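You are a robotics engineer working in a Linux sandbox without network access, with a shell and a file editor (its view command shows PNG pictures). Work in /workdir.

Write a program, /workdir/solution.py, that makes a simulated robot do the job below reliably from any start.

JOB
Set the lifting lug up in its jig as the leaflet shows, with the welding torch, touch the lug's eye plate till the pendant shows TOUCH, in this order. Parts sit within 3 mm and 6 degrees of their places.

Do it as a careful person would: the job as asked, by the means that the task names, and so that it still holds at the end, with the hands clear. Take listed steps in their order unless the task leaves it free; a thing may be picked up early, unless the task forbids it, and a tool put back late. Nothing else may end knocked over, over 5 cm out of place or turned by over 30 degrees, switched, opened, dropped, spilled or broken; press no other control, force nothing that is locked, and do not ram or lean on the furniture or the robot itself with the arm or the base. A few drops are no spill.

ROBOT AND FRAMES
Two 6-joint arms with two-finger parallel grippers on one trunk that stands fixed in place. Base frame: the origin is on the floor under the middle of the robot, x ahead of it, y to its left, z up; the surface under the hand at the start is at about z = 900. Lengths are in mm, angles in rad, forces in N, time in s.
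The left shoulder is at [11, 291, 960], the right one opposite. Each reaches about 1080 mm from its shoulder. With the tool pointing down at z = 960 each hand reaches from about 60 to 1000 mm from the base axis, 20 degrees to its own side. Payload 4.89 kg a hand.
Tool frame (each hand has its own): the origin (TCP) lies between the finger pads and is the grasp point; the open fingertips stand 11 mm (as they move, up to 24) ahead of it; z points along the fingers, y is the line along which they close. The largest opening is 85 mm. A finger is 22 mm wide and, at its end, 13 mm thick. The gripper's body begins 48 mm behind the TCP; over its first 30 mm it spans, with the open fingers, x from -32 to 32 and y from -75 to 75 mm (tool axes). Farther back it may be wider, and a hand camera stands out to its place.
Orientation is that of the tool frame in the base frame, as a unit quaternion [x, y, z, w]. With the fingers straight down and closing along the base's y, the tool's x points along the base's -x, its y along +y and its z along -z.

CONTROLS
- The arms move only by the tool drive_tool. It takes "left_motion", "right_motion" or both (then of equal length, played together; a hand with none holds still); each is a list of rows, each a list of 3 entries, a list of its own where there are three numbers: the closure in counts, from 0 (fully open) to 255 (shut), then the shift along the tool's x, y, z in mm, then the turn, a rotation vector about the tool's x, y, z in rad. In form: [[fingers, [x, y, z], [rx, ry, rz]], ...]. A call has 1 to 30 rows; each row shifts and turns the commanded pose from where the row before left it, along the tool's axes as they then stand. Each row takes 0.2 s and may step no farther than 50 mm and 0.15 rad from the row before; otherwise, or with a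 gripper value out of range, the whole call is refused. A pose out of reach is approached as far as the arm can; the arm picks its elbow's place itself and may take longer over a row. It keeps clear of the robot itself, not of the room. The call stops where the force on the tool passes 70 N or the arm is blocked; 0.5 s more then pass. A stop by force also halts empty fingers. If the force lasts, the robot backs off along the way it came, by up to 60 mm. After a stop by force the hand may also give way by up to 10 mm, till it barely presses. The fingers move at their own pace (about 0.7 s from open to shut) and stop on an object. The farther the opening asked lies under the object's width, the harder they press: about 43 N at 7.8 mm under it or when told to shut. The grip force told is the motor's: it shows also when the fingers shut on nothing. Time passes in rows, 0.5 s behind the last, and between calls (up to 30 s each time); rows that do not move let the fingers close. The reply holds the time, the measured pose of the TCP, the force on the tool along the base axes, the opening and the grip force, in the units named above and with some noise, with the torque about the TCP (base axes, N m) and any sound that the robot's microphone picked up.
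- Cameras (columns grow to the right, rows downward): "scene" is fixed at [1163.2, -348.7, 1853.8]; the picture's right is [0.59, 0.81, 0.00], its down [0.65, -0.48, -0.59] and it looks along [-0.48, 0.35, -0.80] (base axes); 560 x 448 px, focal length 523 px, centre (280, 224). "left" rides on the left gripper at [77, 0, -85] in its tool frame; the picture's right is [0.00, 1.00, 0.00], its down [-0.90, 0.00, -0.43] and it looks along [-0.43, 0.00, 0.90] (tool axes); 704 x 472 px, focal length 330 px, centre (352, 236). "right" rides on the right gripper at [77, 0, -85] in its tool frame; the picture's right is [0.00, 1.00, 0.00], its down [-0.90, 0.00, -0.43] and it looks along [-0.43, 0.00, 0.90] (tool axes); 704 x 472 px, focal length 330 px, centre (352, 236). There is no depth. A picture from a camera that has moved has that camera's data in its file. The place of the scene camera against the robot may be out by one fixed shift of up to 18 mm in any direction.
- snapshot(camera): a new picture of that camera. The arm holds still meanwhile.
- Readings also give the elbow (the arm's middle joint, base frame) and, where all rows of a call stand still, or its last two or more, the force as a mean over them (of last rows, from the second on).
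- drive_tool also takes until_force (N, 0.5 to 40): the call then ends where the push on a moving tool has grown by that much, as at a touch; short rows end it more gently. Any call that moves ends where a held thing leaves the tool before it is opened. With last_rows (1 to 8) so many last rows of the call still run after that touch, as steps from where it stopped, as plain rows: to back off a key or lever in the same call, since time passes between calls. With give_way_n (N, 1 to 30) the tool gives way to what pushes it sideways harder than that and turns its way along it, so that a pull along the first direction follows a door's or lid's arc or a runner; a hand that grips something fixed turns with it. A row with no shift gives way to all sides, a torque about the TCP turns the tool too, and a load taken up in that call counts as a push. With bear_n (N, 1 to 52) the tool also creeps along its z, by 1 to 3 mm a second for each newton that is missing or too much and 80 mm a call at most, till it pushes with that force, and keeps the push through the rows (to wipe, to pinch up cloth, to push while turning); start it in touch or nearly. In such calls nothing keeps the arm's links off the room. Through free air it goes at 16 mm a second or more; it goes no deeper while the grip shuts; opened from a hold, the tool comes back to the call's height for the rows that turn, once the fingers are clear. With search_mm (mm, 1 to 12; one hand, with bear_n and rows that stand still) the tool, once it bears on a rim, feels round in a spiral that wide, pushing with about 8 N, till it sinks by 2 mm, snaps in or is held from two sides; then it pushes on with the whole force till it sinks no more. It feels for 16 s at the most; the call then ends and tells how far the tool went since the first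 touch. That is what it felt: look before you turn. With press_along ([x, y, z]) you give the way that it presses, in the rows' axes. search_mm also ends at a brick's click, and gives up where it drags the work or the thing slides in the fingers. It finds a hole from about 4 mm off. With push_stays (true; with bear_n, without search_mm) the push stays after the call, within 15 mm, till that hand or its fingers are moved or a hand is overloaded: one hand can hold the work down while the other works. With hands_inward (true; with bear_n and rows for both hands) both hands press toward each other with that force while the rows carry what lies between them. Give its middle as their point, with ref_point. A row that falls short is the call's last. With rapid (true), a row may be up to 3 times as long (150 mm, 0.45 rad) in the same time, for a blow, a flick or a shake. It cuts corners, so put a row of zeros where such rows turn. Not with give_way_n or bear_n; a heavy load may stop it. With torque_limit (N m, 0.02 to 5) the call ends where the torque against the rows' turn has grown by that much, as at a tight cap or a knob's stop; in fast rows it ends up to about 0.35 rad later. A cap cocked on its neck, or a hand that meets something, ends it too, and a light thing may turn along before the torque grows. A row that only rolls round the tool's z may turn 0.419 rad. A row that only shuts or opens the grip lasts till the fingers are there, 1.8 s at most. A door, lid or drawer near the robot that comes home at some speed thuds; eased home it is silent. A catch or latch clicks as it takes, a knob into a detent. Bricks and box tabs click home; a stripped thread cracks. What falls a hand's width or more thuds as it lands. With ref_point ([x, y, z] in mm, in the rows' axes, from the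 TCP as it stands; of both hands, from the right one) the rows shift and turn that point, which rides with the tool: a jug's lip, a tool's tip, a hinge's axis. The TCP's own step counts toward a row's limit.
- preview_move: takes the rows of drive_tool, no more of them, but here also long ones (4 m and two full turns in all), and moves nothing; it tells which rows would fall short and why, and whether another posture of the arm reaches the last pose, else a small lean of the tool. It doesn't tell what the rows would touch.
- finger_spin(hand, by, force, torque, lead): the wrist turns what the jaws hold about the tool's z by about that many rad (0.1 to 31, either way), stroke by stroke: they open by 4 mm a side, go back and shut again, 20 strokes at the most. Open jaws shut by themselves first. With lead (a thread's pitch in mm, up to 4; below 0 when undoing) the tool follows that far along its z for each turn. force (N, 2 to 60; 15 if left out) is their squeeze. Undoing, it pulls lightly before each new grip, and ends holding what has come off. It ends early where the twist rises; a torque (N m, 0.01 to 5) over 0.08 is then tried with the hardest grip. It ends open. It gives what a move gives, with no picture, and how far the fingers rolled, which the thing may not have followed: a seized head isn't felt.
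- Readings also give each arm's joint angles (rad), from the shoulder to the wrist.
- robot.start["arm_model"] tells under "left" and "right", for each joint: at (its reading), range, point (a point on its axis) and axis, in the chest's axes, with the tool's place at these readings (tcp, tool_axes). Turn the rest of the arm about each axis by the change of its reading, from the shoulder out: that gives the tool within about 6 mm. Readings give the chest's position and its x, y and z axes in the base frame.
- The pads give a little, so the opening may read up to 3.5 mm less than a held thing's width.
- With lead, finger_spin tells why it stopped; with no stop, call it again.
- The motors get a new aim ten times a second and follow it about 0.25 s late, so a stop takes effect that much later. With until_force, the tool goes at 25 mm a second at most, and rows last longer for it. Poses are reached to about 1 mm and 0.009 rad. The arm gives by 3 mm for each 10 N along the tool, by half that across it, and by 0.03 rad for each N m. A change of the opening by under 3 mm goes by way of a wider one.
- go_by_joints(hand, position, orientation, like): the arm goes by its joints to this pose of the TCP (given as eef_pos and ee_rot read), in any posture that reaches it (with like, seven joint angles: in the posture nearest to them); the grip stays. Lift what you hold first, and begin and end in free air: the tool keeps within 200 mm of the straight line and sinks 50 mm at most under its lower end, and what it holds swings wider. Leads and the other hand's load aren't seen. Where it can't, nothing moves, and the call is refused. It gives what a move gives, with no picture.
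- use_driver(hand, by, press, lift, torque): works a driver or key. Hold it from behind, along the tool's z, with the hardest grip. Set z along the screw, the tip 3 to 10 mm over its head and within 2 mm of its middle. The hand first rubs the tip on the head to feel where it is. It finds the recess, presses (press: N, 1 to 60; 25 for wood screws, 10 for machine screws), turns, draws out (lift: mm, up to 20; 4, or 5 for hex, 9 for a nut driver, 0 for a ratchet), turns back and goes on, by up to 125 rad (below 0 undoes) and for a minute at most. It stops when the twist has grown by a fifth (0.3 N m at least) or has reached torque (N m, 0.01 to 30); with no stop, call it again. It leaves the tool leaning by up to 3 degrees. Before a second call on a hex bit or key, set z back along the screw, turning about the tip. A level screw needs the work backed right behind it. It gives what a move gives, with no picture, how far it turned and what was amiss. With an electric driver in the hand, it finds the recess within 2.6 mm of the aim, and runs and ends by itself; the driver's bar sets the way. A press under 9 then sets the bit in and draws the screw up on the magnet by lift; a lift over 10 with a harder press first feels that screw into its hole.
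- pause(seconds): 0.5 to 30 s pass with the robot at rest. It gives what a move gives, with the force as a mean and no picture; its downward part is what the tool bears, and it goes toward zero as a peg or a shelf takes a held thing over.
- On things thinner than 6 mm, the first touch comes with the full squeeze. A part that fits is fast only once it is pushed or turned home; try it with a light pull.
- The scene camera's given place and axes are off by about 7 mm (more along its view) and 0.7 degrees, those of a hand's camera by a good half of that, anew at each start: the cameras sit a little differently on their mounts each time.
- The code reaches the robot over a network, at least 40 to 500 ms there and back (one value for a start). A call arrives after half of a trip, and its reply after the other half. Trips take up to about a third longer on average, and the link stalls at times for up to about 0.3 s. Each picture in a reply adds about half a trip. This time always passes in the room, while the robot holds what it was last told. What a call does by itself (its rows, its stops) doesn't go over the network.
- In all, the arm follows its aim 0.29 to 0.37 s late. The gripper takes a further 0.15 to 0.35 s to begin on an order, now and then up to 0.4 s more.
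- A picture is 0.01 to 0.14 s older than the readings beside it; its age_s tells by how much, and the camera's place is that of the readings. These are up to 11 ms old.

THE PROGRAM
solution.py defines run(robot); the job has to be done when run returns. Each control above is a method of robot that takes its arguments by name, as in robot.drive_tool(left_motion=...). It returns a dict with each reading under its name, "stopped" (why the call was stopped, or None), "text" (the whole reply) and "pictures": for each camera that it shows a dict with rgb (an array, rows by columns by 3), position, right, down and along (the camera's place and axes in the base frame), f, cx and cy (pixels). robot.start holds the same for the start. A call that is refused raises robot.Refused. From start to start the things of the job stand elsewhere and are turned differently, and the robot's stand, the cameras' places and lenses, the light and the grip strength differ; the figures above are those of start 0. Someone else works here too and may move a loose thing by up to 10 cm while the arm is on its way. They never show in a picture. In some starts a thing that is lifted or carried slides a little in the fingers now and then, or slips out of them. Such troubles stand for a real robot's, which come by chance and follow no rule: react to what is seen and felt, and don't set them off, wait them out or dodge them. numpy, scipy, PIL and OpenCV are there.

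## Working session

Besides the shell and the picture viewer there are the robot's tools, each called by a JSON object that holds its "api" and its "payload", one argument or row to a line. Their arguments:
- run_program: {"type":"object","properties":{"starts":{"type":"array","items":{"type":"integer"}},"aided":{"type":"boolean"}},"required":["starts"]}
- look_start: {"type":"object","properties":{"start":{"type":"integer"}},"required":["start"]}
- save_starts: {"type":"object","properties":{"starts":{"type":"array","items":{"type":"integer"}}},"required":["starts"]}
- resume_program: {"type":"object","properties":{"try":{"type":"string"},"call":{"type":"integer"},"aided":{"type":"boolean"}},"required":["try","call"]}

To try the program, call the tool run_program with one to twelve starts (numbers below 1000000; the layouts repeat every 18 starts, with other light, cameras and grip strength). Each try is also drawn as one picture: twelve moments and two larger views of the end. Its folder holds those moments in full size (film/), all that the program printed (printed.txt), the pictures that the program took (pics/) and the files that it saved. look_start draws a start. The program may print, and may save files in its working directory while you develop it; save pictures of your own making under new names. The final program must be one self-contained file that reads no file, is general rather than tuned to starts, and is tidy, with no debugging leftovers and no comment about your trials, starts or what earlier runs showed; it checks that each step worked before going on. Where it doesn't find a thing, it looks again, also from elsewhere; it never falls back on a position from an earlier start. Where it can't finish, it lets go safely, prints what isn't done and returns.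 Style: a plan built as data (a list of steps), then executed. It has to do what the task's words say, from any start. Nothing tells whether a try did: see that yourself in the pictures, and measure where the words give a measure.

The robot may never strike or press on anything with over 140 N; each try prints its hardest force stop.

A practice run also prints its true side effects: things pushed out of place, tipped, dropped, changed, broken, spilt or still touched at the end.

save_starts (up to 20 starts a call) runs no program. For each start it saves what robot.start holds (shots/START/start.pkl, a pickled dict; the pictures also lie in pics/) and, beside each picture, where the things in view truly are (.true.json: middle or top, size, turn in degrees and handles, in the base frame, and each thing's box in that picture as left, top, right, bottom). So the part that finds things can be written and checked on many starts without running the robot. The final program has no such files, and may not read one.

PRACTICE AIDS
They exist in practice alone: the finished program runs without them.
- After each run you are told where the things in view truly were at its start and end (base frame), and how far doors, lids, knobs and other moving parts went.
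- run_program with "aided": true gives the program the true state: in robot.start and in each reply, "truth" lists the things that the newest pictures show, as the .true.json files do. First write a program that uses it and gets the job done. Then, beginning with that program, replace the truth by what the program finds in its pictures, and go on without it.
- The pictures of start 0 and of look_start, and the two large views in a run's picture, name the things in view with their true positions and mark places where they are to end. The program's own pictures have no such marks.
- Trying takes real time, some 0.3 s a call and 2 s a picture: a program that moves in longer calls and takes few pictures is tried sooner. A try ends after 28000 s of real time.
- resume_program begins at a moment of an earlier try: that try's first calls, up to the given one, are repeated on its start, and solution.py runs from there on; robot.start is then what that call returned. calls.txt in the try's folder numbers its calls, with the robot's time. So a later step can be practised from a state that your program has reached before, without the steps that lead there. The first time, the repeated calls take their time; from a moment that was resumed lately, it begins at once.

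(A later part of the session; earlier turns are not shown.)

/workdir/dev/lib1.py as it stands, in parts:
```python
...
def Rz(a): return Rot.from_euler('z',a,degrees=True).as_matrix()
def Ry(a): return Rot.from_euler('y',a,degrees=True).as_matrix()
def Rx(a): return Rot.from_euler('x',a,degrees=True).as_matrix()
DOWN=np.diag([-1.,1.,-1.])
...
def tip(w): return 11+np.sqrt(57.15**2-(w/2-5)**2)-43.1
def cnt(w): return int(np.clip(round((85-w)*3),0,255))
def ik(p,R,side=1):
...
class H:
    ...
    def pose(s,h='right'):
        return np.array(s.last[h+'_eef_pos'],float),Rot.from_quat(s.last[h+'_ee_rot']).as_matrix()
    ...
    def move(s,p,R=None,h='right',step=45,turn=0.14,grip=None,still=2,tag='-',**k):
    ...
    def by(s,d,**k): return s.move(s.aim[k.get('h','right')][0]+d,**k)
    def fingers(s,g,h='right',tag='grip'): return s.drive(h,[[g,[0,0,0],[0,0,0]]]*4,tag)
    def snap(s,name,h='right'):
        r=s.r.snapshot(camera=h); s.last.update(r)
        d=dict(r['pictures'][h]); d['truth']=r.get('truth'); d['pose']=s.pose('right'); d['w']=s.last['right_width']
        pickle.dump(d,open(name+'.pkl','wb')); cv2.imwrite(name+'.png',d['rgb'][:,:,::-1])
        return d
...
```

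```bash
cd /workdir; ls; ls runs dev shots; cat dev/lib1.py
```

```text
dev
pics
runs
shots
solution.py
start0
dev:
cal0.py
cal1.py
lib0.py
lib1.py
meas.py
mont.py
x5.npy
x6.npy

runs:
002_start2
003_start2
004_start2
005_start3
006_start0
007_start3
008_start3
009_start3
010_start3
011_start3

shots:
0
1
10
11
12
13
14
15
16
17
2
3
4
5
6
7
8
9
import numpy as np, cv2, pickle, json, os
from scipy.spatial.transform import Rotation as Rot
np.set_printoptions(precision=2,suppress=True,linewidth=150)
def Rz(a): return Rot.from_euler('z',a,degrees=True).as_matrix()
def Ry(a): return Rot.from_euler('y',a,degrees=True).as_matrix()
def Rx(a): return Rot.from_euler('x',a,degrees=True).as_matrix()
DOWN=np.diag([-1.,1.,-1.])
CAM=np.array([77.,0,-85])
def tip(w): return 11+np.sqrt(57.15**2-(w/2-5)**2)-43.1
def cnt(w): return int(np.clip(round((85-w)*3),0,255))
def ik(p,R,side=1):
    M=np.diag([1,side,1.]); p=M@p; R=M@R@M
    z=R[:,2]; w=p-242*z-[60,-420,960]
    q1=np.arctan2(w[1],w[0])-np.arcsin(134/np.hypot(*w[:2]))
    er=np.array([np.cos(q1),np.sin(q1),0]); el=np.array([-er[1],er[0],0])
    a=np.cross(z,el); a/=np.linalg.norm(a)
    u=w-100*a; r,h=u@er,u[2]; d=np.hypot(r,h)
    q3=np.arccos(np.clip((d*d-425**2-392**2)/(2*425*392),-1,1))
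    q2=np.arctan2(r,h)-np.arctan2(392*np.sin(q3),425+392*np.cos(q3))
    q4=q2+q3+np.arctan2(a[2],a@er)
    q5=np.arccos(z@el); q6=np.arctan2(-a@R[:,1],-a@R[:,0])
    return np.array([q1,q2,q3,q4,q5,q6]),d
class H:
    def __init__(s,robot):
        s.r=robot; s.last=dict(robot.start); s.grip={'left':0,'right':0}
        s.aim={h:s.pose(h) for h in s.grip}
        for h in s.grip:
            if s.last[h+'_grasp_force']>5: s.grip[h]=255
            else: s.grip[h]=cnt(s.last[h+'_width'])
    def pose(s,h='right'):
        return np.array(s.last[h+'_eef_pos'],float),Rot.from_quat(s.last[h+'_ee_rot']).as_matrix()
    def rows(s,h,p,R,step=45,turn=0.14,grip=None):
        p0,R0=s.aim[h]
        g=s.grip[h] if grip is None else grip
        rv=Rot.from_matrix(R0.T@R).as_rotvec()
        n=max(1,int(np.ceil(max(np.linalg.norm(p-p0)/step,np.linalg.norm(rv)/turn))))
        out=[];Rc=R0
        for i in range(n):
            out.append([g,(Rc.T@(p-p0)/n).tolist(),(rv/n).tolist()])
            Rc=Rc@Rot.from_rotvec(rv/n).as_matrix()
        return out
    def drive(s,h,rows,tag='',**k):
        r=s.r.drive_tool(**{h+'_motion':rows},**k); s.last.update(r); s.grip[h]=rows[-1][0]
        p,R=s.aim[h]
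        for g,d,w in rows: p=p+R@d; R=R@Rot.from_rotvec(w).as_matrix()
        q,Q=s.pose(h)
        s.aim[h]=(q,Q) if r['stopped'] or k.get('bear_n') or k.get('give_way_n') or np.linalg.norm(q-p)>8 else (p,R)
        if tag!='-': print(tag or h,q,'e',q-p,Rot.from_matrix(Q@R.T).as_rotvec(degrees=True),'F',r.get(h+'_mean force',r[h+'_contact_force']),'M',r[h+'_moment'],'w',r[h+'_width'],r[h+'_grasp_force'],r['stopped'] or '',r.get('sound',''))
        return r
    def move(s,p,R=None,h='right',step=45,turn=0.14,grip=None,still=2,tag='-',**k):
        p=np.array(p,float)
        if R is None: R=s.aim[h][1]
        rows=s.rows(h,p,R,step,turn,grip)
        rows+=[[rows[-1][0],[0,0,0],[0,0,0]]]*still
        while rows:
            r=s.drive(h,rows[:30],tag,**k); rows=rows[30:]
            if r['stopped']:
                if tag=='-': print('STOP',p,s.pose(h)[0],r['stopped'])
                break
        return r
    def by(s,d,**k): return s.move(s.aim[k.get('h','right')][0]+d,**k)
    def fingers(s,g,h='right',tag='grip'): return s.drive(h,[[g,[0,0,0],[0,0,0]]]*4,tag)
    def snap(s,name,h='right'):
        r=s.r.snapshot(camera=h); s.last.update(r)
        d=dict(r['pictures'][h]); d['truth']=r.get('truth'); d['pose']=s.pose('right'); d['w']=s.last['right_width']
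        pickle.dump(d,open(name+'.pkl','wb')); cv2.imwrite(name+'.png',d['rgb'][:,:,::-1])
        return d
    def look(s,target,dist,yaw=0,pitch=0,name=None,h='right'):
        R=Rz(yaw)@Ry(-pitch)@DOWN
        c=np.array(target)-dist*R@np.array([-0.43,0,0.903])
        s.move(c-R@CAM,R,h)
        if name: return s.snap(name,h)
```

```bash
cd /workdir; cat solution.py | sed -n '/^def run/,$p'; cat dev/cal0.py dev/cal1.py dev/meas.py dev/mont.py
```

```text
def run(robot):
    h=H(robot)
    h.move([650,0,1120],tool(100),grip=cnt(50)); 
    R=tool(28,15); G=np.array([950,229,917.])+Rz(73)@[-181,24,0]; G=G-R[:,2]*(tip(24)-10)
    h.move(G+[-60,-30,100],R); h.move(G-R[:,2]*50); h.snap('a0'); h.move(G,until_force=10,tag='down'); h.fingers(255); h.snap('a1')
    h.by([0,0,4],tag='lift')
    for i in range(4):
        h.by([-28,-17,0],step=8,still=3,tag='drag'); T(h.snap(f'a2{i}','scene'),'welding torch')
    h.by([0,0,-4],until_force=6); h.fingers(cnt(50)); h.by([0,0,100]); d=h.snap('a3','scene'); t=T(d,'welding torch')
    yaw=t['yaw']-45; Hd=np.array(t['handles'][0])+Rz(yaw)@[5,0,0]
    for lean in (20,25,30,35,40,45):
        R=tool(yaw,lean); G=Hd-R[:,2]*(tip(35)-10); print(lean,ik(G,R))
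        if ik(G,R)[1]<800: break
    h.move(G-R[:,2]*70,R,grip=cnt(65),tag='pre'); h.snap('a4'); h.move(G,until_force=10,tag='down'); h.fingers(255); h.snap('a5')
    h.by([0,0,20],step=5,tag='lift'); h.by([-30,-20,80],step=15,tag='lift'); T(h.snap('a6','scene'),'welding torch'); h.snap('a7')
import sys,pickle,numpy as np,cv2,glob
from scipy.spatial.transform import Rotation as Rot
from scipy.optimize import least_squares
from scipy.ndimage import map_coordinates, gaussian_filter
def cam(d,x=np.zeros(8)):
    R=np.array([d['right'],d['down'],d['along']],float).T
    u,_,vt=np.linalg.svd(R); R=u@vt
    return np.array(d['position'])+R@x[:3], R@Rot.from_rotvec(x[3:6]).as_matrix(), d['f']*(1+x[6]), x[7]
def proj(d,P,x=np.zeros(8)):
    c,R,f,k=cam(d,x); q=(P-c)@R; n=q[...,:2]/q[...,2:]
    n=n*(1+k*(n**2).sum(-1,keepdims=True))
    return n*f+[d['cx']-.5,d['cy']-.5]
def rect(d,x0,x1,y0,y1,s,z=900,x=np.zeros(8)):
    X,Y=np.meshgrid(np.arange(x0,x1,s),np.arange(y0,y1,s),indexing='ij')
    uv=proj(d,np.stack([X,Y,np.full_like(X,z)],-1).astype(float),x).astype(np.float32)
    return cv2.remap(d['rgb'],uv[...,0],uv[...,1],cv2.INTER_CUBIC)
if __name__=='__main__':
    for n in ['jig0','board']:
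        d=pickle.load(open(f'runs/003_start2/{n}.pkl','rb'))
        print({k:v for k,v in d.items() if k not in('rgb','truth')})
        p,R=d['pose']; c,Rc,_,_=cam(d); print(R.T@(c-p), R.T@Rc)
    print(d['truth'][:2])
    im=rect(d,400,800,-500,100,0.5)
    for i in range(0,800,100): im[i,:,1]=255
    for i in range(0,1200,100): im[:,i,1]=255
    cv2.imwrite('/tmp/r.png',im[...,::-1])
import sys; sys.path.insert(0,'dev')
from cal0 import *
def holes(d,x=np.zeros(8)):
    g=d['rgb'].astype(np.float32).mean(2)
    c,R,f,k=cam(d,x)
    ctr=c+R[:,2]*(900-c[2])/R[2,2]
    x0,y0=ctr[0]-300,ctr[1]-330
    im=rect(d,x0,x0+600,y0,y0+660,1.0,900,x).astype(np.float32).mean(2)
    L=np.log(im+10)
    out=[]
    for r in (4,8):
        yy,xx=np.mgrid[-14:15,-14:15]; rr=np.hypot(xx,yy)
        inn=(rr<r-0.5).astype(np.float32); ring=((rr>r+1.5)&(rr<r+4.5)).astype(np.float32)
        mi=cv2.filter2D(L,-1,inn/inn.sum()); mo=cv2.filter2D(L,-1,ring/ring.sum())
        sd=np.sqrt(np.maximum(cv2.filter2D(L*L,-1,ring/ring.sum())-mo*mo,0))
        sc=mo-mi-3*sd
        pk=np.argwhere((sc==cv2.dilate(sc,np.ones((15,15))))&(sc>0.2))
        for i,j in pk:
            C=np.array([x0+i,y0+j,900.]); a=np.linspace(0,2*np.pi,32,endpoint=False); u=np.stack([np.cos(a),np.sin(a),0*a],1)
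            rad=r
            for it in range(3):
                t=np.linspace(-2.5,2.5,41)
                uv=proj(d,C+u[:,None]*(rad+t)[None,:,None],x)
                if uv.min()<1 or uv[...,0].max()>702 or uv[...,1].max()>470: break
                pr=map_coordinates(g,[uv[...,1],uv[...,0]],order=1)
                gr=np.gradient(gaussian_filter(pr,(0,2)),axis=1); m=gr.argmax(1); w=np.clip(gr-0.6*gr.max(1,keepdims=True),0,None)*(abs(np.arange(41)-m[:,None])<10)+1e-9
                e=rad+(w*t).sum(1)/w.sum(1)
                A=np.c_[u[:,:2],np.ones(32)]; s=np.linalg.lstsq(A,e,rcond=None)[0]; res=(A@s-e).std()
                C[:2]+=s[:2]; rad=s[2]
            else:
                if res<0.2 and abs(rad-r)<1 and np.linalg.norm(C-c)<420: out.append((*proj(d,C,x),r,rad,res,*C[:2]))
    return np.array(out).reshape(-1,7)
def ground(d,uv,x,z=900):
    c,R,f,k=cam(d,x); n=(uv-[d['cx']-.5,d['cy']-.5])/f
    m=n.copy()
    for _ in range(5): m=n/(1+k*(m**2).sum(-1,keepdims=True))
    v=np.c_[m,np.ones(len(m))]@R.T
    return c+v*((z-c[2])/v[:,2])[:,None]
def calib(ds,free,verbose=True):
    Hs=[holes(d) for d in ds]
    ph=np.angle(np.exp(2j*np.pi*Hs[0][np.argsort(np.linalg.norm(Hs[0][:,5:7]-ds[0]['position'][:2],axis=1))[:6],5:7]/50).sum(0))*50/2/np.pi
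    c0=np.array(ds[0]['position'][:2]); org=ph+50*np.round((c0-ph)/50)
    x=np.zeros(15); x[8:10]=org; x[12]=0.8
    def G(x,ij):
        p=np.c_[ij*(50+x[12]),np.zeros(len(ij))]
        return Rot.from_rotvec([x[13],x[14],x[11]]).apply(p)+[x[8],x[9],900+x[10]]
    for it in range(3):
        IJ=[np.round((ground(d,h[:,:2],x)[:,:2]-x[8:10])/(50+x[12])) for d,h in zip(ds,Hs)]
        def res(y):
            xx=x.copy(); xx[free]=y
            return np.concatenate([(proj(d,G(xx,ij),xx)-h[:,:2]).ravel() for d,h,ij in zip(ds,Hs,IJ)])
        s=least_squares(res,x[free],loss='cauchy',f_scale=[3,1,.5][it],x_scale='jac'); x[free]=s.x
    np.set_printoptions(precision=3,suppress=True,linewidth=150)
    if verbose:
      print('t',x[:3],'rot',np.degrees(x[3:6]),'f',x[6].round(4),'k',x[7].round(4),'org',x[8:11],'yaw',np.degrees(x[[13,14,11]]),'pitch',x[12].round(3))
      for d,h,ij in zip(ds,Hs,IJ):
        r=proj(d,G(x,ij),x)-h[:,:2]; ok=np.linalg.norm(r,axis=1)<3
        print(len(h),ok.sum(),r[ok].mean(0),r[ok].std(0),'rad',np.median(h[h[:,2]==4,3]).round(2),np.median(h[h[:,2]==8,3]).round(2))
    return x
if __name__=='__main__':
    ds=[pickle.load(open(f'runs/003_start2/{n}.pkl','rb')) for n in 'board gus0 gus1 eye1 eye0 eye2 pad jig0 jig1 jig2 pend'.split()]
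    calib(ds,[0,1,2,3,4,5,8,9,10,11])
    calib(ds,[0,1,2,3,4,5,6,7,8,9,10,11])
    calib(ds,list(range(15)))
import sys; sys.path.insert(0,'dev')
from cal1 import *
def plane(d,x,o,u,v,ur,vr,s=0.125,tick=10,label=''):
    o,u,v=map(lambda a:np.array(a,float),(o,u,v))
    U,V=np.meshgrid(np.arange(*ur,s),np.arange(vr[1],vr[0],-s))
    uv=proj(d,o+U[...,None]*u+V[...,None]*v,x).astype(np.float32)
    im=cv2.remap(d['rgb'],uv[...,0],uv[...,1],cv2.INTER_CUBIC)
    im=(255*(im/255.)**0.75).astype(np.uint8); ov=im.copy()
    for a in range(int(np.ceil(ur[0]/tick))*tick,int(ur[1]),tick):
        i=int(round((a-ur[0])/s)); ov[:,i]=(0,255,0); cv2.putText(im,str(a),(i+2,12),0,0.4,(255,0,255)); cv2.putText(ov,str(a),(i+2,12),0,0.4,(255,0,255))
    for a in range(int(np.ceil(vr[0]/tick))*tick,int(vr[1]),tick):
        i=min(int(round((vr[1]-a)/s)),len(im)-1); ov[i]=(0,255,0); cv2.putText(im,str(a),(2,i-2),0,0.4,(255,0,255)); cv2.putText(ov,str(a),(2,i-2),0,0.4,(255,0,255))
    return cv2.addWeighted(im,0.65,ov,0.35,0)
def sheet(ims,cols,f):
    h=max(i.shape[0] for i in ims); w=max(i.shape[1] for i in ims)
    W=np.zeros((h*((len(ims)+cols-1)//cols),w*cols,3),np.uint8)
    for k,i in enumerate(ims): W[k//cols*h:k//cols*h+i.shape[0],k%cols*w:k%cols*w+i.shape[1]]=i
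    cv2.imwrite(f,W[...,::-1])
def L(run,n): return pickle.load(open(glob.glob(f'runs/{run:03d}_*/{n}.pkl')[0],'rb'))
def tri(obs,x):
    A=np.zeros((3,3));b=np.zeros(3)
    for d,uv in obs:
        c,R,f,k=cam(d,x); v=R@np.array([(uv[0]-d['cx']+.5)/f,(uv[1]-d['cy']+.5)/f,1]); v/=np.linalg.norm(v)
        M=np.eye(3)-np.outer(v,v); A+=M; b+=M@c
    return np.linalg.solve(A,b)
import sys
from PIL import Image, ImageDraw
out=sys.argv[1]; cols=int(sys.argv[2]); fs=sys.argv[3:]
ims=[Image.open(f).convert('RGB') for f in fs]
w=max(i.width for i in ims); h=max(i.height for i in ims)
W=Image.new('RGB',(w*cols,h*((len(ims)+cols-1)//cols)))
for i,im in enumerate(ims):
    ImageDraw.Draw(im).text((3,3),fs[i][-30:],fill=(0,255,0))
    W.paste(im,((i%cols)*w,(i//cols)*h))
W.save(out)
```

View /workdir/start0/pics/000_scene.png

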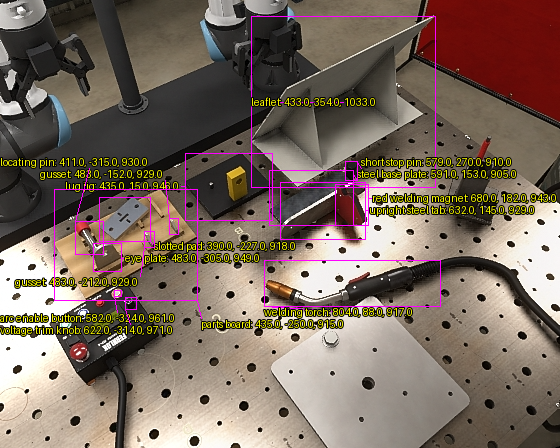

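```bash
cd /workdir; cat runs/010_start3/calls.txt | tail -50 | cut -c1-150; ls runs/010_start3 runs/011_start3 runs/006_start0; cat shots/1/pics/000_scene.true.json | head -150
```

```text
66 125.7 s drive_tool
67 127.7 s drive_tool
68 128.0 s snapshot
69 130.4 s drive_tool
70 132.1 s drive_tool
71 132.3 s snapshot
72 136.1 s drive_tool
73 139.8 s drive_tool
74 141.2 s drive_tool
75 142.7 s drive_tool
76 144.2 s drive_tool
77 145.6 s drive_tool
78 147.2 s drive_tool
79 151.1 s drive_tool
80 152.6 s drive_tool
81 154.0 s drive_tool
82 154.3 s snapshot
83 156.8 s drive_tool
84 160.1 s drive_tool
85 162.1 s drive_tool
86 167.8 s drive_tool
87 168.0 s snapshot
88 171.0 s drive_tool
89 172.9 s drive_tool
90 174.3 s drive_tool
91 175.8 s drive_tool
92 177.3 s drive_tool
93 177.5 s snapshot
94 180.3 s drive_tool
95 182.4 s drive_tool
96 182.7 s snapshot
97 185.1 s drive_tool
98 186.8 s drive_tool
99 187.1 s snapshot
100 190.1 s drive_tool
101 191.7 s drive_tool
102 193.2 s drive_tool
103 194.6 s drive_tool
104 196.1 s drive_tool
105 197.5 s drive_tool
106 197.8 s snapshot
107 201.2 s drive_tool
108 201.4 s snapshot
109 207.0 s drive_tool
110 207.3 s snapshot
111 210.5 s drive_tool
112 210.8 s snapshot
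113 213.4 s drive_tool
114 219.1 s drive_tool
115 219.3 s snapshot
runs/006_start0:
calls.txt
film
film.png
pics
printed.txt
s0.pkl
s0.png
s1.pkl
s1.png
solution.py
t0.pkl
t0.png
t1.pkl
t1.png
t2.pkl
t2.png
t3.pkl
t3.png
t4.pkl
t4.png
t5.pkl
t5.png
t6_10.pkl
t6_10.png
t6_30.pkl
t6_30.png
t6_60.pkl
t6_60.png

runs/010_start3:
a0.pkl
a0.png
calls.txt
film
film.png
g00.pkl
g00.png
g01.pkl
g01.png
g02.pkl
g02.png
g03.pkl
g03.png
g04.pkl
g04.png
g10.pkl
g10.png
g11.pkl
g11.png
g12.pkl
g12.png
g13.pkl
g13.png
g14.pkl
g14.png
n0.pkl
n0.png
n1.pkl
n1.png
n2.pkl
n2.png
n3.pkl
n3.png
n4.pkl
n4.png
n5.pkl
n5.png
n6.pkl
n6.png
n7.pkl
n7.png
pics
printed.txt
solution.py

runs/011_start3:
a0.pkl
a0.png
a1.pkl
a1.png
a20.pkl
a20.png
a21.pkl
a21.png
a22.pkl
a22.png
a23.pkl
a23.png
a3.pkl
a3.png
a4.pkl
a4.png
a5.pkl
a5.png
a6.pkl
a6.png
a7.pkl
a7.png
calls.txt
film
film.png
pics
printed.txt
solution.py
{"time_s": 0.0, "things": [{"name": "lug jig", "centre": [585.0, 115.0, 946.0], "size": [160.0, 130.0, 92.0], "yaw": -90.0, "tilt": 0, "foot_top_z": [900.0, 992.0], "box": [277, 204, 360, 262]}, {"name": "slotted pad", "centre": [538.0, -36.0, 917.0], "size": [100.0, 56.0, 8.0], "yaw": 65.0, "tilt": 13, "foot_top_z": [900.0, 933.0], "box": [275, 179, 306, 210]}, {"name": "eye plate", "centre": [633.0, -205.0, 949.0], "size": [52.0, 6.0, 78.0], "yaw": -90.0, "tilt": 0, "foot_top_z": [910.0, 987.0], "box": [217, 158, 230, 183]}, {"name": "gusset", "centre": [633.0, -52.0, 929.0], "size": [23.0, 5.0, 38.0], "yaw": 0.0, "tilt": 0, "foot_top_z": [910.0, 948.0], "box": [256, 194, 264, 207]}, {"name": "gusset", "centre": [633.0, -112.0, 929.0], "size": [23.0, 5.0, 38.0], "yaw": 0.0, "tilt": 0, "foot_top_z": [910.0, 948.0], "box": [241, 184, 249, 197]}, {"name": "locating pin", "centre": [561.0, -215.0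, 930.0], "size": [28.0, 28.0, 100.0], "yaw": -90.0, "tilt": 90, "foot_top_z": [915.0, 945.0], "box": [229, 155, 258, 174]}, {"name": "welding torch", "centre": [954.0, 188.0, 917.0], "size": [212.0, 34.0, 301.0], "yaw": 118.0, "tilt": 90, "foot_top_z": [900.0, 934.0], "handles": [[1000.0, 229.0, 917.0]], "box": [183, 275, 239, 404]}, {"name": "parts board", "centre": [585.0, -150.0, 915.0], "size": [260.0, 170.0, 31.0], "yaw": -90.0, "tilt": 0, "foot_top_z": [900.0, 931.0], "box": [198, 156, 304, 222]}, {"name": "clear button", "centre": [733.0, -259.0, 963.0], "handles": [[733.0, -259.0, 967.0]], "moves": "slides", "axis": [0.0, 0.0, -1.0], "now": -0.0, "shut_open": [0.0, 2.0]}, {"name": "arc enable button", "centre": [732.0, -224.0, 961.0], "handles": [[732.0, -224.0, 964.0]], "moves": "slides", "axis": [0.0, 0.0, -1.0], "now": -0.0, "shut_open": [0.0, 2.0]}, {"name": "gas test button", "centre": [735.0, -294.0, 961.0], "handles": [[735.0, -294.0, 964.0]], "moves": "slides", "axis": [0.0, 0.0, -1.0], "now": -0.0, "shut_open": [0.0, 2.0]}, {"name": "wire jog button", "centre": [736.0, -329.0, 961.0], "handles": [[736.0, -329.0, 964.0]], "moves": "slides", "axis": [0.0, 0.0, -1.0], "now": -0.0, "shut_open": [0.0, 2.0]}, {"name": "voltage trim knob", "centre": [772.0, -214.0, 971.0], "handles": [[772.0, -214.0, 975.0]], "moves": "turns", "axis": [0.0, 0.0, -1.0], "pivot": [772.0, -214.0, 960.0], "now": -0.0, "shut_open": [-90.0, 90.0], "box": [174, 177, 181, 187]}, {"name": "jog direction switch", "centre": [777.0, -331.0, 964.0], "handles": [[777.0, -330.0, 967.0]], "moves": "turns", "axis": [1.0, 0.03, 0.0], "pivot": [777.0, -331.0, 962.0], "now": -12.0, "shut_open": [-12.0, 12.0], "box": [148, 163, 156, 169]}, {"name": "control pendant", "centre": [781.0, -275.0, 933.0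], "size": [155.0, 142.0, 66.0], "yaw": -88.0, "tilt": 0, "foot_top_z": [900.0, 966.0], "box": [130, 156, 203, 214]}, {"name": "emergency stop button", "centre": [812.0, -329.0, 979.0], "handles": [[812.0, -329.0, 983.0]], "moves": "slides", "axis": [0.0, 0.0, -1.0], "now": 0.0, "shut_open": [0.0, 5.0], "box": [134, 162, 146, 173]}]}
```

```bash
cd /workdir; cat runs/011_start3/printed.txt | cut -c1-220; python3 dev/mont.py /tmp/m.png 3 shots/1/pics/000_scene.png shots/6/pics/000_scene.png shots/14/pics/000_scene.png runs/011_start3/a20.png runs/011_start3/a23.png runs/011_start3/a3.png
```

```text
down [871.   63.7 927.1] e [ 0.21  2.55 -4.02] [ 0.28  0.14 -0.17] F [0.21, 0.19, 0.04] M [0.02, 0.01, 0.0] w 50.0 0.0  
grip [870.9  63.9 927.2] e [ 0.11  2.75 -3.92] [ 0.38  0.19 -0.18] F [-0.47, 0.36, 0.2] M [0.31, -0.05, 0.04] w 24.8 39.0  
lift [870.6  62.2 930. ] e [-0.19  1.05 -5.12] [ 0.02  0.21 -0.22] F [0.26, 0.96, -2.57] M [-0.17, 0.03, -0.04] w 24.8 39.2  
drag [843.   46.7 932.6] e [ 0.21  2.55 -2.52] [ 0.31 -0.27 -1.5 ] F [4.19, 2.23, -2.39] M [-0.01, -0.1, -0.83] w 25.7 38.4  
welding torch [([886.0, 167.0, 920.0], 114.0, 89, [[934.0, 205.0, 918.0]])]
drag [816.1  29.7 933. ] e [ 1.31  2.55 -2.12] [ 0.3  -0.15 -1.61] F [5.8, 3.65, -2.91] M [0.01, -0.06, -0.95] w 26.7 38.7  
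welding torch [([867.0, 148.0, 920.0], 110.0, 89, [[918.0, 182.0, 918.0]])]
drag [787.8  12.4 934.7] e [ 1.01  2.25 -0.42] [ 0.33 -0.26 -1.62] F [6.51, 4.07, -3.25] M [0.03, -0.08, -0.89] w 27.3 38.7  
welding torch [([845.0, 128.0, 920.0], 107.0, 89, [[897.0, 160.0, 919.0]])]
drag [761.5  -5.1 934. ] e [ 2.71  1.75 -1.12] [ 0.46 -0.37 -1.47] F [7.34, 4.65, -2.92] M [0.03, -0.06, -0.88] w 27.8 39.0  
welding torch [([824.0, 108.0, 920.0], 105.0, 89, [[878.0, 138.0, 919.0]])]
grip [761.5  -5.2 930.2] e [ 2.71  1.65 -0.92] [ 0.73 -0.4  -1.69] F [0.46, 0.24, -0.26] M [0.03, -0.01, -0.02] w 49.9 0.1  
welding torch [([891.0, 152.0, 917.0], 114.0, 90, [[939.0, 190.0, 917.0]])]
20 (array([0.43, 1.38, 0.  , 1.63, 1.33, 0.75]), np.float64(913.4218000442847))
25 (array([0.41, 1.39, 0.  , 1.71, 1.27, 0.74]), np.float64(896.226465905838))
30 (array([0.4 , 1.41, 0.  , 1.79, 1.2 , 0.74]), np.float64(880.102632404042))
35 (array([0.38, 1.43, 0.  , 1.87, 1.14, 0.72]), np.float64(865.3013191302106))
40 (array([0.37, 1.45, 0.  , 1.96, 1.07, 0.7 ]), np.float64(852.1037578009516))
45 (array([0.36, 1.47, 0.  , 2.06, 1.01, 0.68]), np.float64(840.8232375731683))
pre [919.5 137.9 974.2] e [-0.09 -1.54 -1.96] [-0.19  0.08  0.03] F [0.29, 0.58, 0.75] M [-0.01, 0.0, -0.03] w 65.2 0.0  
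down [924.4 152.9 958.9] e [-12.93 -32.75  32.24] [ 0.14 -0.32 -0.03] F [0.6, 0.5, 0.0] M [0.01, 0.01, -0.02] w 65.2 0.0  
grip [924.4 152.8 959. ] e [ 0.  -0.1  0.1] [0. 0. 0.] F [-0.17, 0.07, 0.79] M [0.01, 0.04, -0.01] w 0.0 31.2  
lift [922.  154.8 973. ] e [-2.4  1.9 -5.9] [-0.02  0.04 -0.06] F [-0.5, -0.5, 0.2] M [0.01, 0.0, -0.01] w 0.0 31.5  
lift [ 893.8  135.2 1053. ] e [-0.6  2.3 -5.9] [-0.02  0.04 -0.06] F [-0.39, -0.44, -0.09] M [-0.03, 0.0, 0.01] w 0.0 31.5  
welding torch [([891.0, 152.0, 917.0], 114.0, 90, [[939.0, 190.0, 917.0]])]
```

View /tmp/m.png

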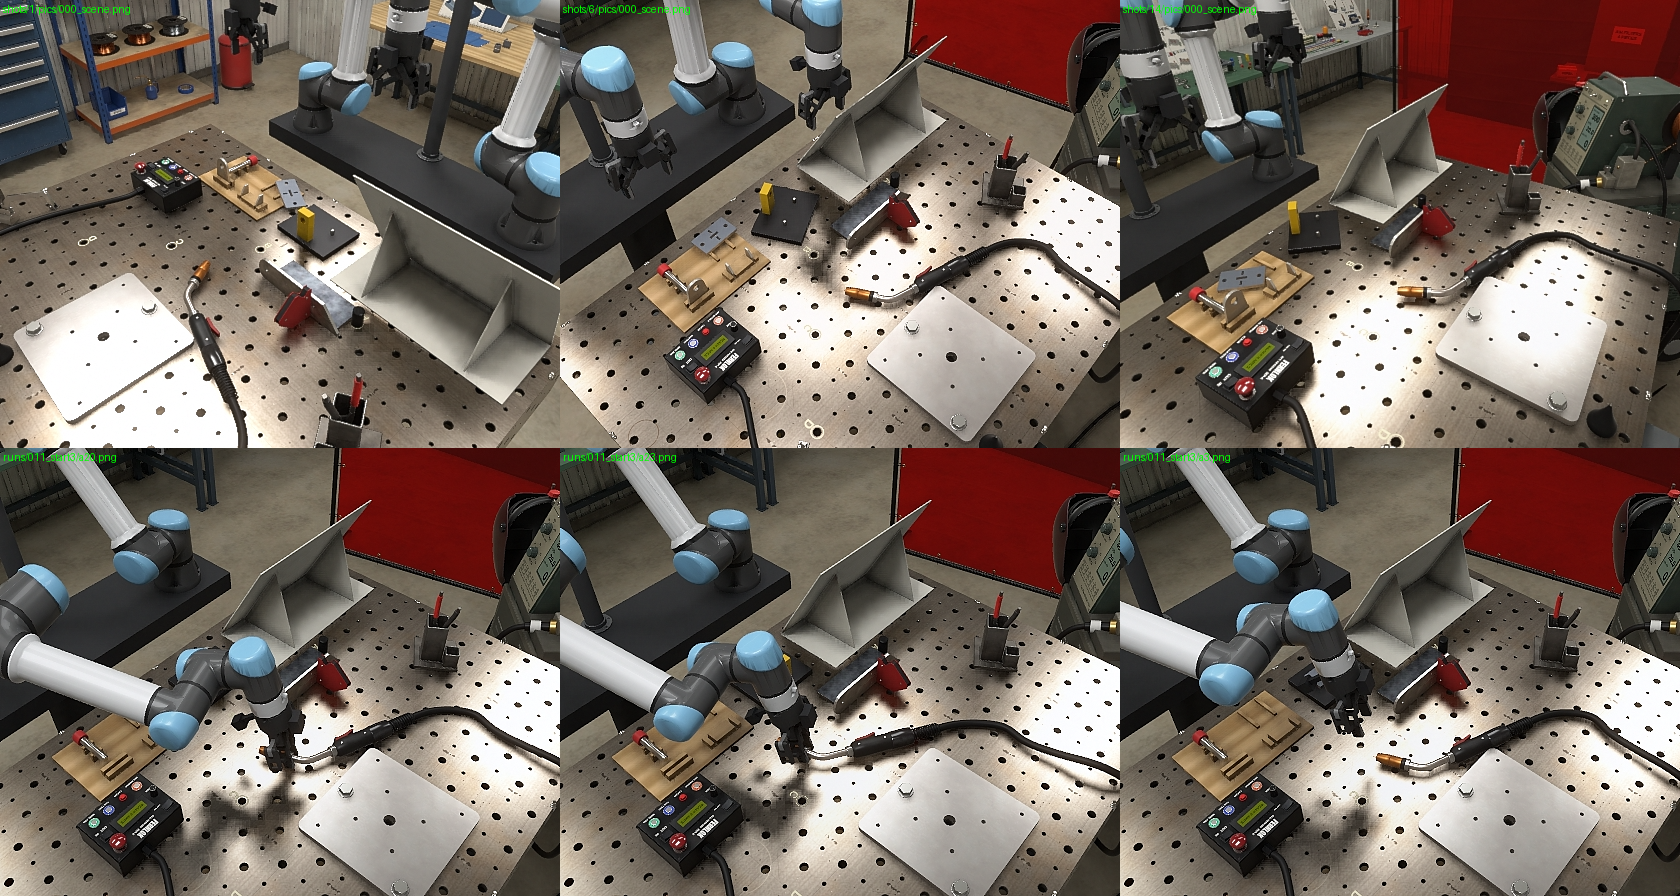

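```bash
cd /workdir; cat > /tmp/a.py <<'E'
import sys; sys.path.insert(0,'dev')
from lib1 import *
import glob
def things(s):
    T={}
    for f in glob.glob(f'shots/{s}/pics/*.true.json'):
        for t in json.load(open(f))['things']: T.setdefault(t['name'],t)
    return T
def best(P,yaw,rmax=12):
    for pitch in range(0,66,5):
        for roll in range(0,rmax+1,4):
            R=Rz(yaw)@Rx(-roll)@Ry(-pitch)@DOWN
            G=P-R[:,2]*14
            if ik(G,R)[1]<802: return pitch,roll
    return None
for s in range(18):
    T=things(s); t=T['welding torch']; h=np.array(t['handles'][0]); off=h[:2]-[850,129]
    j=T['lug jig']; jy=j['yaw']; pc=np.array(j['centre'])+Rz(jy)@[0,-10,0]
    print(s,off,'pad ctr',(pc[:2]-off).round(),'jigyaw',jy,'tyaw',t['yaw'],[best(h+Rz(73)@[u,0,0],73) for u in (0,-96,-125,-140)],best(h+Rz(73)@[-183,26,0],28))
T=things(0)
for k in T:
    if 'size' in T[k]: print(k,T[k]['centre'],T[k]['size'],T[k]['yaw'],T[k]['foot_top_z'])
E
python3 /tmp/a.py
```

```text
0 [0. 0.] pad ctr [425.  15.] jigyaw -90.0 tyaw 118.0 [(15, 8), (0, 4), (0, 0), (0, 0)] (0, 0)
1 [150. 100.] pad ctr [425.  15.] jigyaw -90.0 tyaw 118.0 [None, None, (50, 12), (45, 12)] (25, 0)
2 [150.   0.] pad ctr [425.  15.] jigyaw -90.0 tyaw 118.0 [None, (35, 12), (30, 12), (25, 12)] (15, 0)
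3 [100. 100.] pad ctr [425.  15.] jigyaw -90.0 tyaw 118.0 [None, (35, 12), (30, 8), (25, 12)] (15, 0)
4 [50. 50.] pad ctr [425.  15.] jigyaw -90.0 tyaw 118.0 [(40, 8), (15, 8), (5, 12), (5, 8)] (0, 0)
5 [150.  50.] pad ctr [425.  15.] jigyaw -90.0 tyaw 118.0 [None, (50, 12), (35, 12), (35, 8)] (20, 0)
6 [100. 150.] pad ctr [454.   9.] jigyaw 117.0 tyaw 118.0 [None, (50, 12), (40, 8), (35, 8)] (20, 0)
7 [50.  0.] pad ctr [420.  49.] jigyaw 165.0 tyaw 118.0 [(25, 12), (5, 12), (0, 8), (0, 8)] (0, 0)
8 [100. 100.] pad ctr [425.  15.] jigyaw -90.0 tyaw 118.0 [None, (35, 12), (30, 8), (25, 12)] (15, 0)
9 [100. 100.] pad ctr [427.  30.] jigyaw 14.0 tyaw 118.0 [None, (35, 12), (30, 8), (25, 12)] (15, 0)
10 [0. 0.] pad ctr [401. -11.] jigyaw -41.0 tyaw 118.0 [(15, 8), (0, 4), (0, 0), (0, 0)] (0, 0)
11 [ 50. 100.] pad ctr [425.  15.] jigyaw -90.0 tyaw 118.0 [(55, 12), (20, 12), (15, 12), (10, 12)] (5, 0)
12 [100. 100.] pad ctr [437.   2.] jigyaw 71.0 tyaw 118.0 [None, (35, 12), (30, 8), (25, 12)] (15, 0)
13 [  0. 150.] pad ctr [386. -27.] jigyaw -179.0 tyaw 118.0 [(45, 12), (20, 8), (10, 12), (10, 8)] (5, 0)
14 [150. 100.] pad ctr [409.  20.] jigyaw 132.0 tyaw 118.0 [None, None, (50, 12), (45, 12)] (25, 0)
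15 [  0. 100.] pad ctr [438.  11.] jigyaw 177.0 tyaw 118.0 [(35, 8), (10, 8), (5, 8), (0, 12)] (0, 0)
16 [0. 0.] pad ctr [435.   4.] jigyaw 88.0 tyaw 118.0 [(15, 8), (0, 4), (0, 0), (0, 0)] (0, 0)
17 [100. 100.] pad ctr [391.  20.] jigyaw -105.0 tyaw 118.0 [None, (35, 12), (30, 8), (25, 12)] (15, 0)
lug jig [435.0, 15.0, 946.0] [160.0, 130.0, 92.0] -90.0 [900.0, 992.0]
slotted pad [390.0, -227.0, 918.0] [100.0, 56.0, 8.0] -76.0 [908.0, 928.0]
eye plate [483.0, -305.0, 949.0] [52.0, 6.0, 78.0] -90.0 [910.0, 987.0]
gusset [483.0, -152.0, 929.0] [23.0, 5.0, 38.0] 0.0 [910.0, 948.0]
locating pin [411.0, -315.0, 930.0] [28.0, 28.0, 100.0] -90.0 [915.0, 945.0]
welding torch [804.0, 88.0, 917.0] [212.0, 34.0, 301.0] 118.0 [900.0, 934.0]
leaflet [433.0, 354.0, 1033.0] [420.0, 193.0, 265.0] -89.0 [900.0, 1165.0]
upright steel tab [632.0, 145.0, 929.0] [240.0, 6.0, 58.0] -90.0 [900.0, 958.0]
steel base plate [591.0, 153.0, 905.0] [205.0, 76.0, 10.0] -90.0 [900.0, 909.0]
short stop pin [579.0, 270.0, 910.0] [25.0, 25.0, 64.0] -90.0 [878.0, 942.0]
red welding magnet [680.0, 182.0, 943.0] [88.0, 15.0, 86.0] 0.0 [900.0, 986.0]
parts board [435.0, -250.0, 915.0] [260.0, 170.0, 31.0] -90.0 [900.0, 931.0]
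```

```bash
cd /workdir; sed -n '/^class H/,/^def run/p' solution.py | tail -8; cat > dev/mk.sh <<'E'
#!/bin/bash
# usage: mk.sh < body
cat /workdir/dev/lib1.py > /workdir/solution.py
cat >> /workdir/solution.py <<'F'
def tool(yaw,lean=0,roll=0): return Rz(yaw)@Rx(-roll)@Ry(-lean)@DOWN
def T(d,n='welding torch'):
    t=[t for t in d['truth'] if t['name']==n]
    print('   ',n,[(x['centre'],x['yaw'],x['tilt'],x.get('handles'),x['foot_top_z']) for x in t]); return t[0] if t else None
F
cat >> /workdir/solution.py
E
chmod +x dev/mk.sh; dev/mk.sh <<'E'
def run(robot):
    h=H(robot)
    h.move([650,0,1120],tool(100),grip=cnt(50)); 
    R=tool(28,15); G=np.array([950,229,917.])+Rz(73)@[-183,26,0]; G=G-R[:,2]*(tip(24)-11)
    h.move(G+[-60,-30,100],R); h.move(G-R[:,2]*50); h.move(G,until_force=10,tag='down'); h.by(G-h.pose()[0],until_force=10,tag='down'); h.fingers(255); h.snap('a1')
    for i in range(3):
        h.by([-10,-10,35],step=8,still=3,tag='lift'); T(h.snap(f'a2{i}','scene'))
    h.snap('a3')
    for i in range(3):
        h.by([-60,-15,0],step=10,still=3,tag='drag'); T(h.snap(f'a4{i}','scene'))
    h.snap('a5')
E
```

```text
        c=np.array(target)-dist*R@np.array([-0.43,0,0.903])
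        s.move(c-R@CAM,R,h)
        if name: return s.snap(name,h)
def tool(yaw,lean=0): return Rz(yaw)@Ry(-lean)@DOWN
def T(d,n): 
    t=[t for t in d['truth'] if t['name']==n]
    print(n,[(a['centre'],a['yaw'],a['tilt'],a.get('handles')) for a in t]); return t[0]
def run(robot):
```

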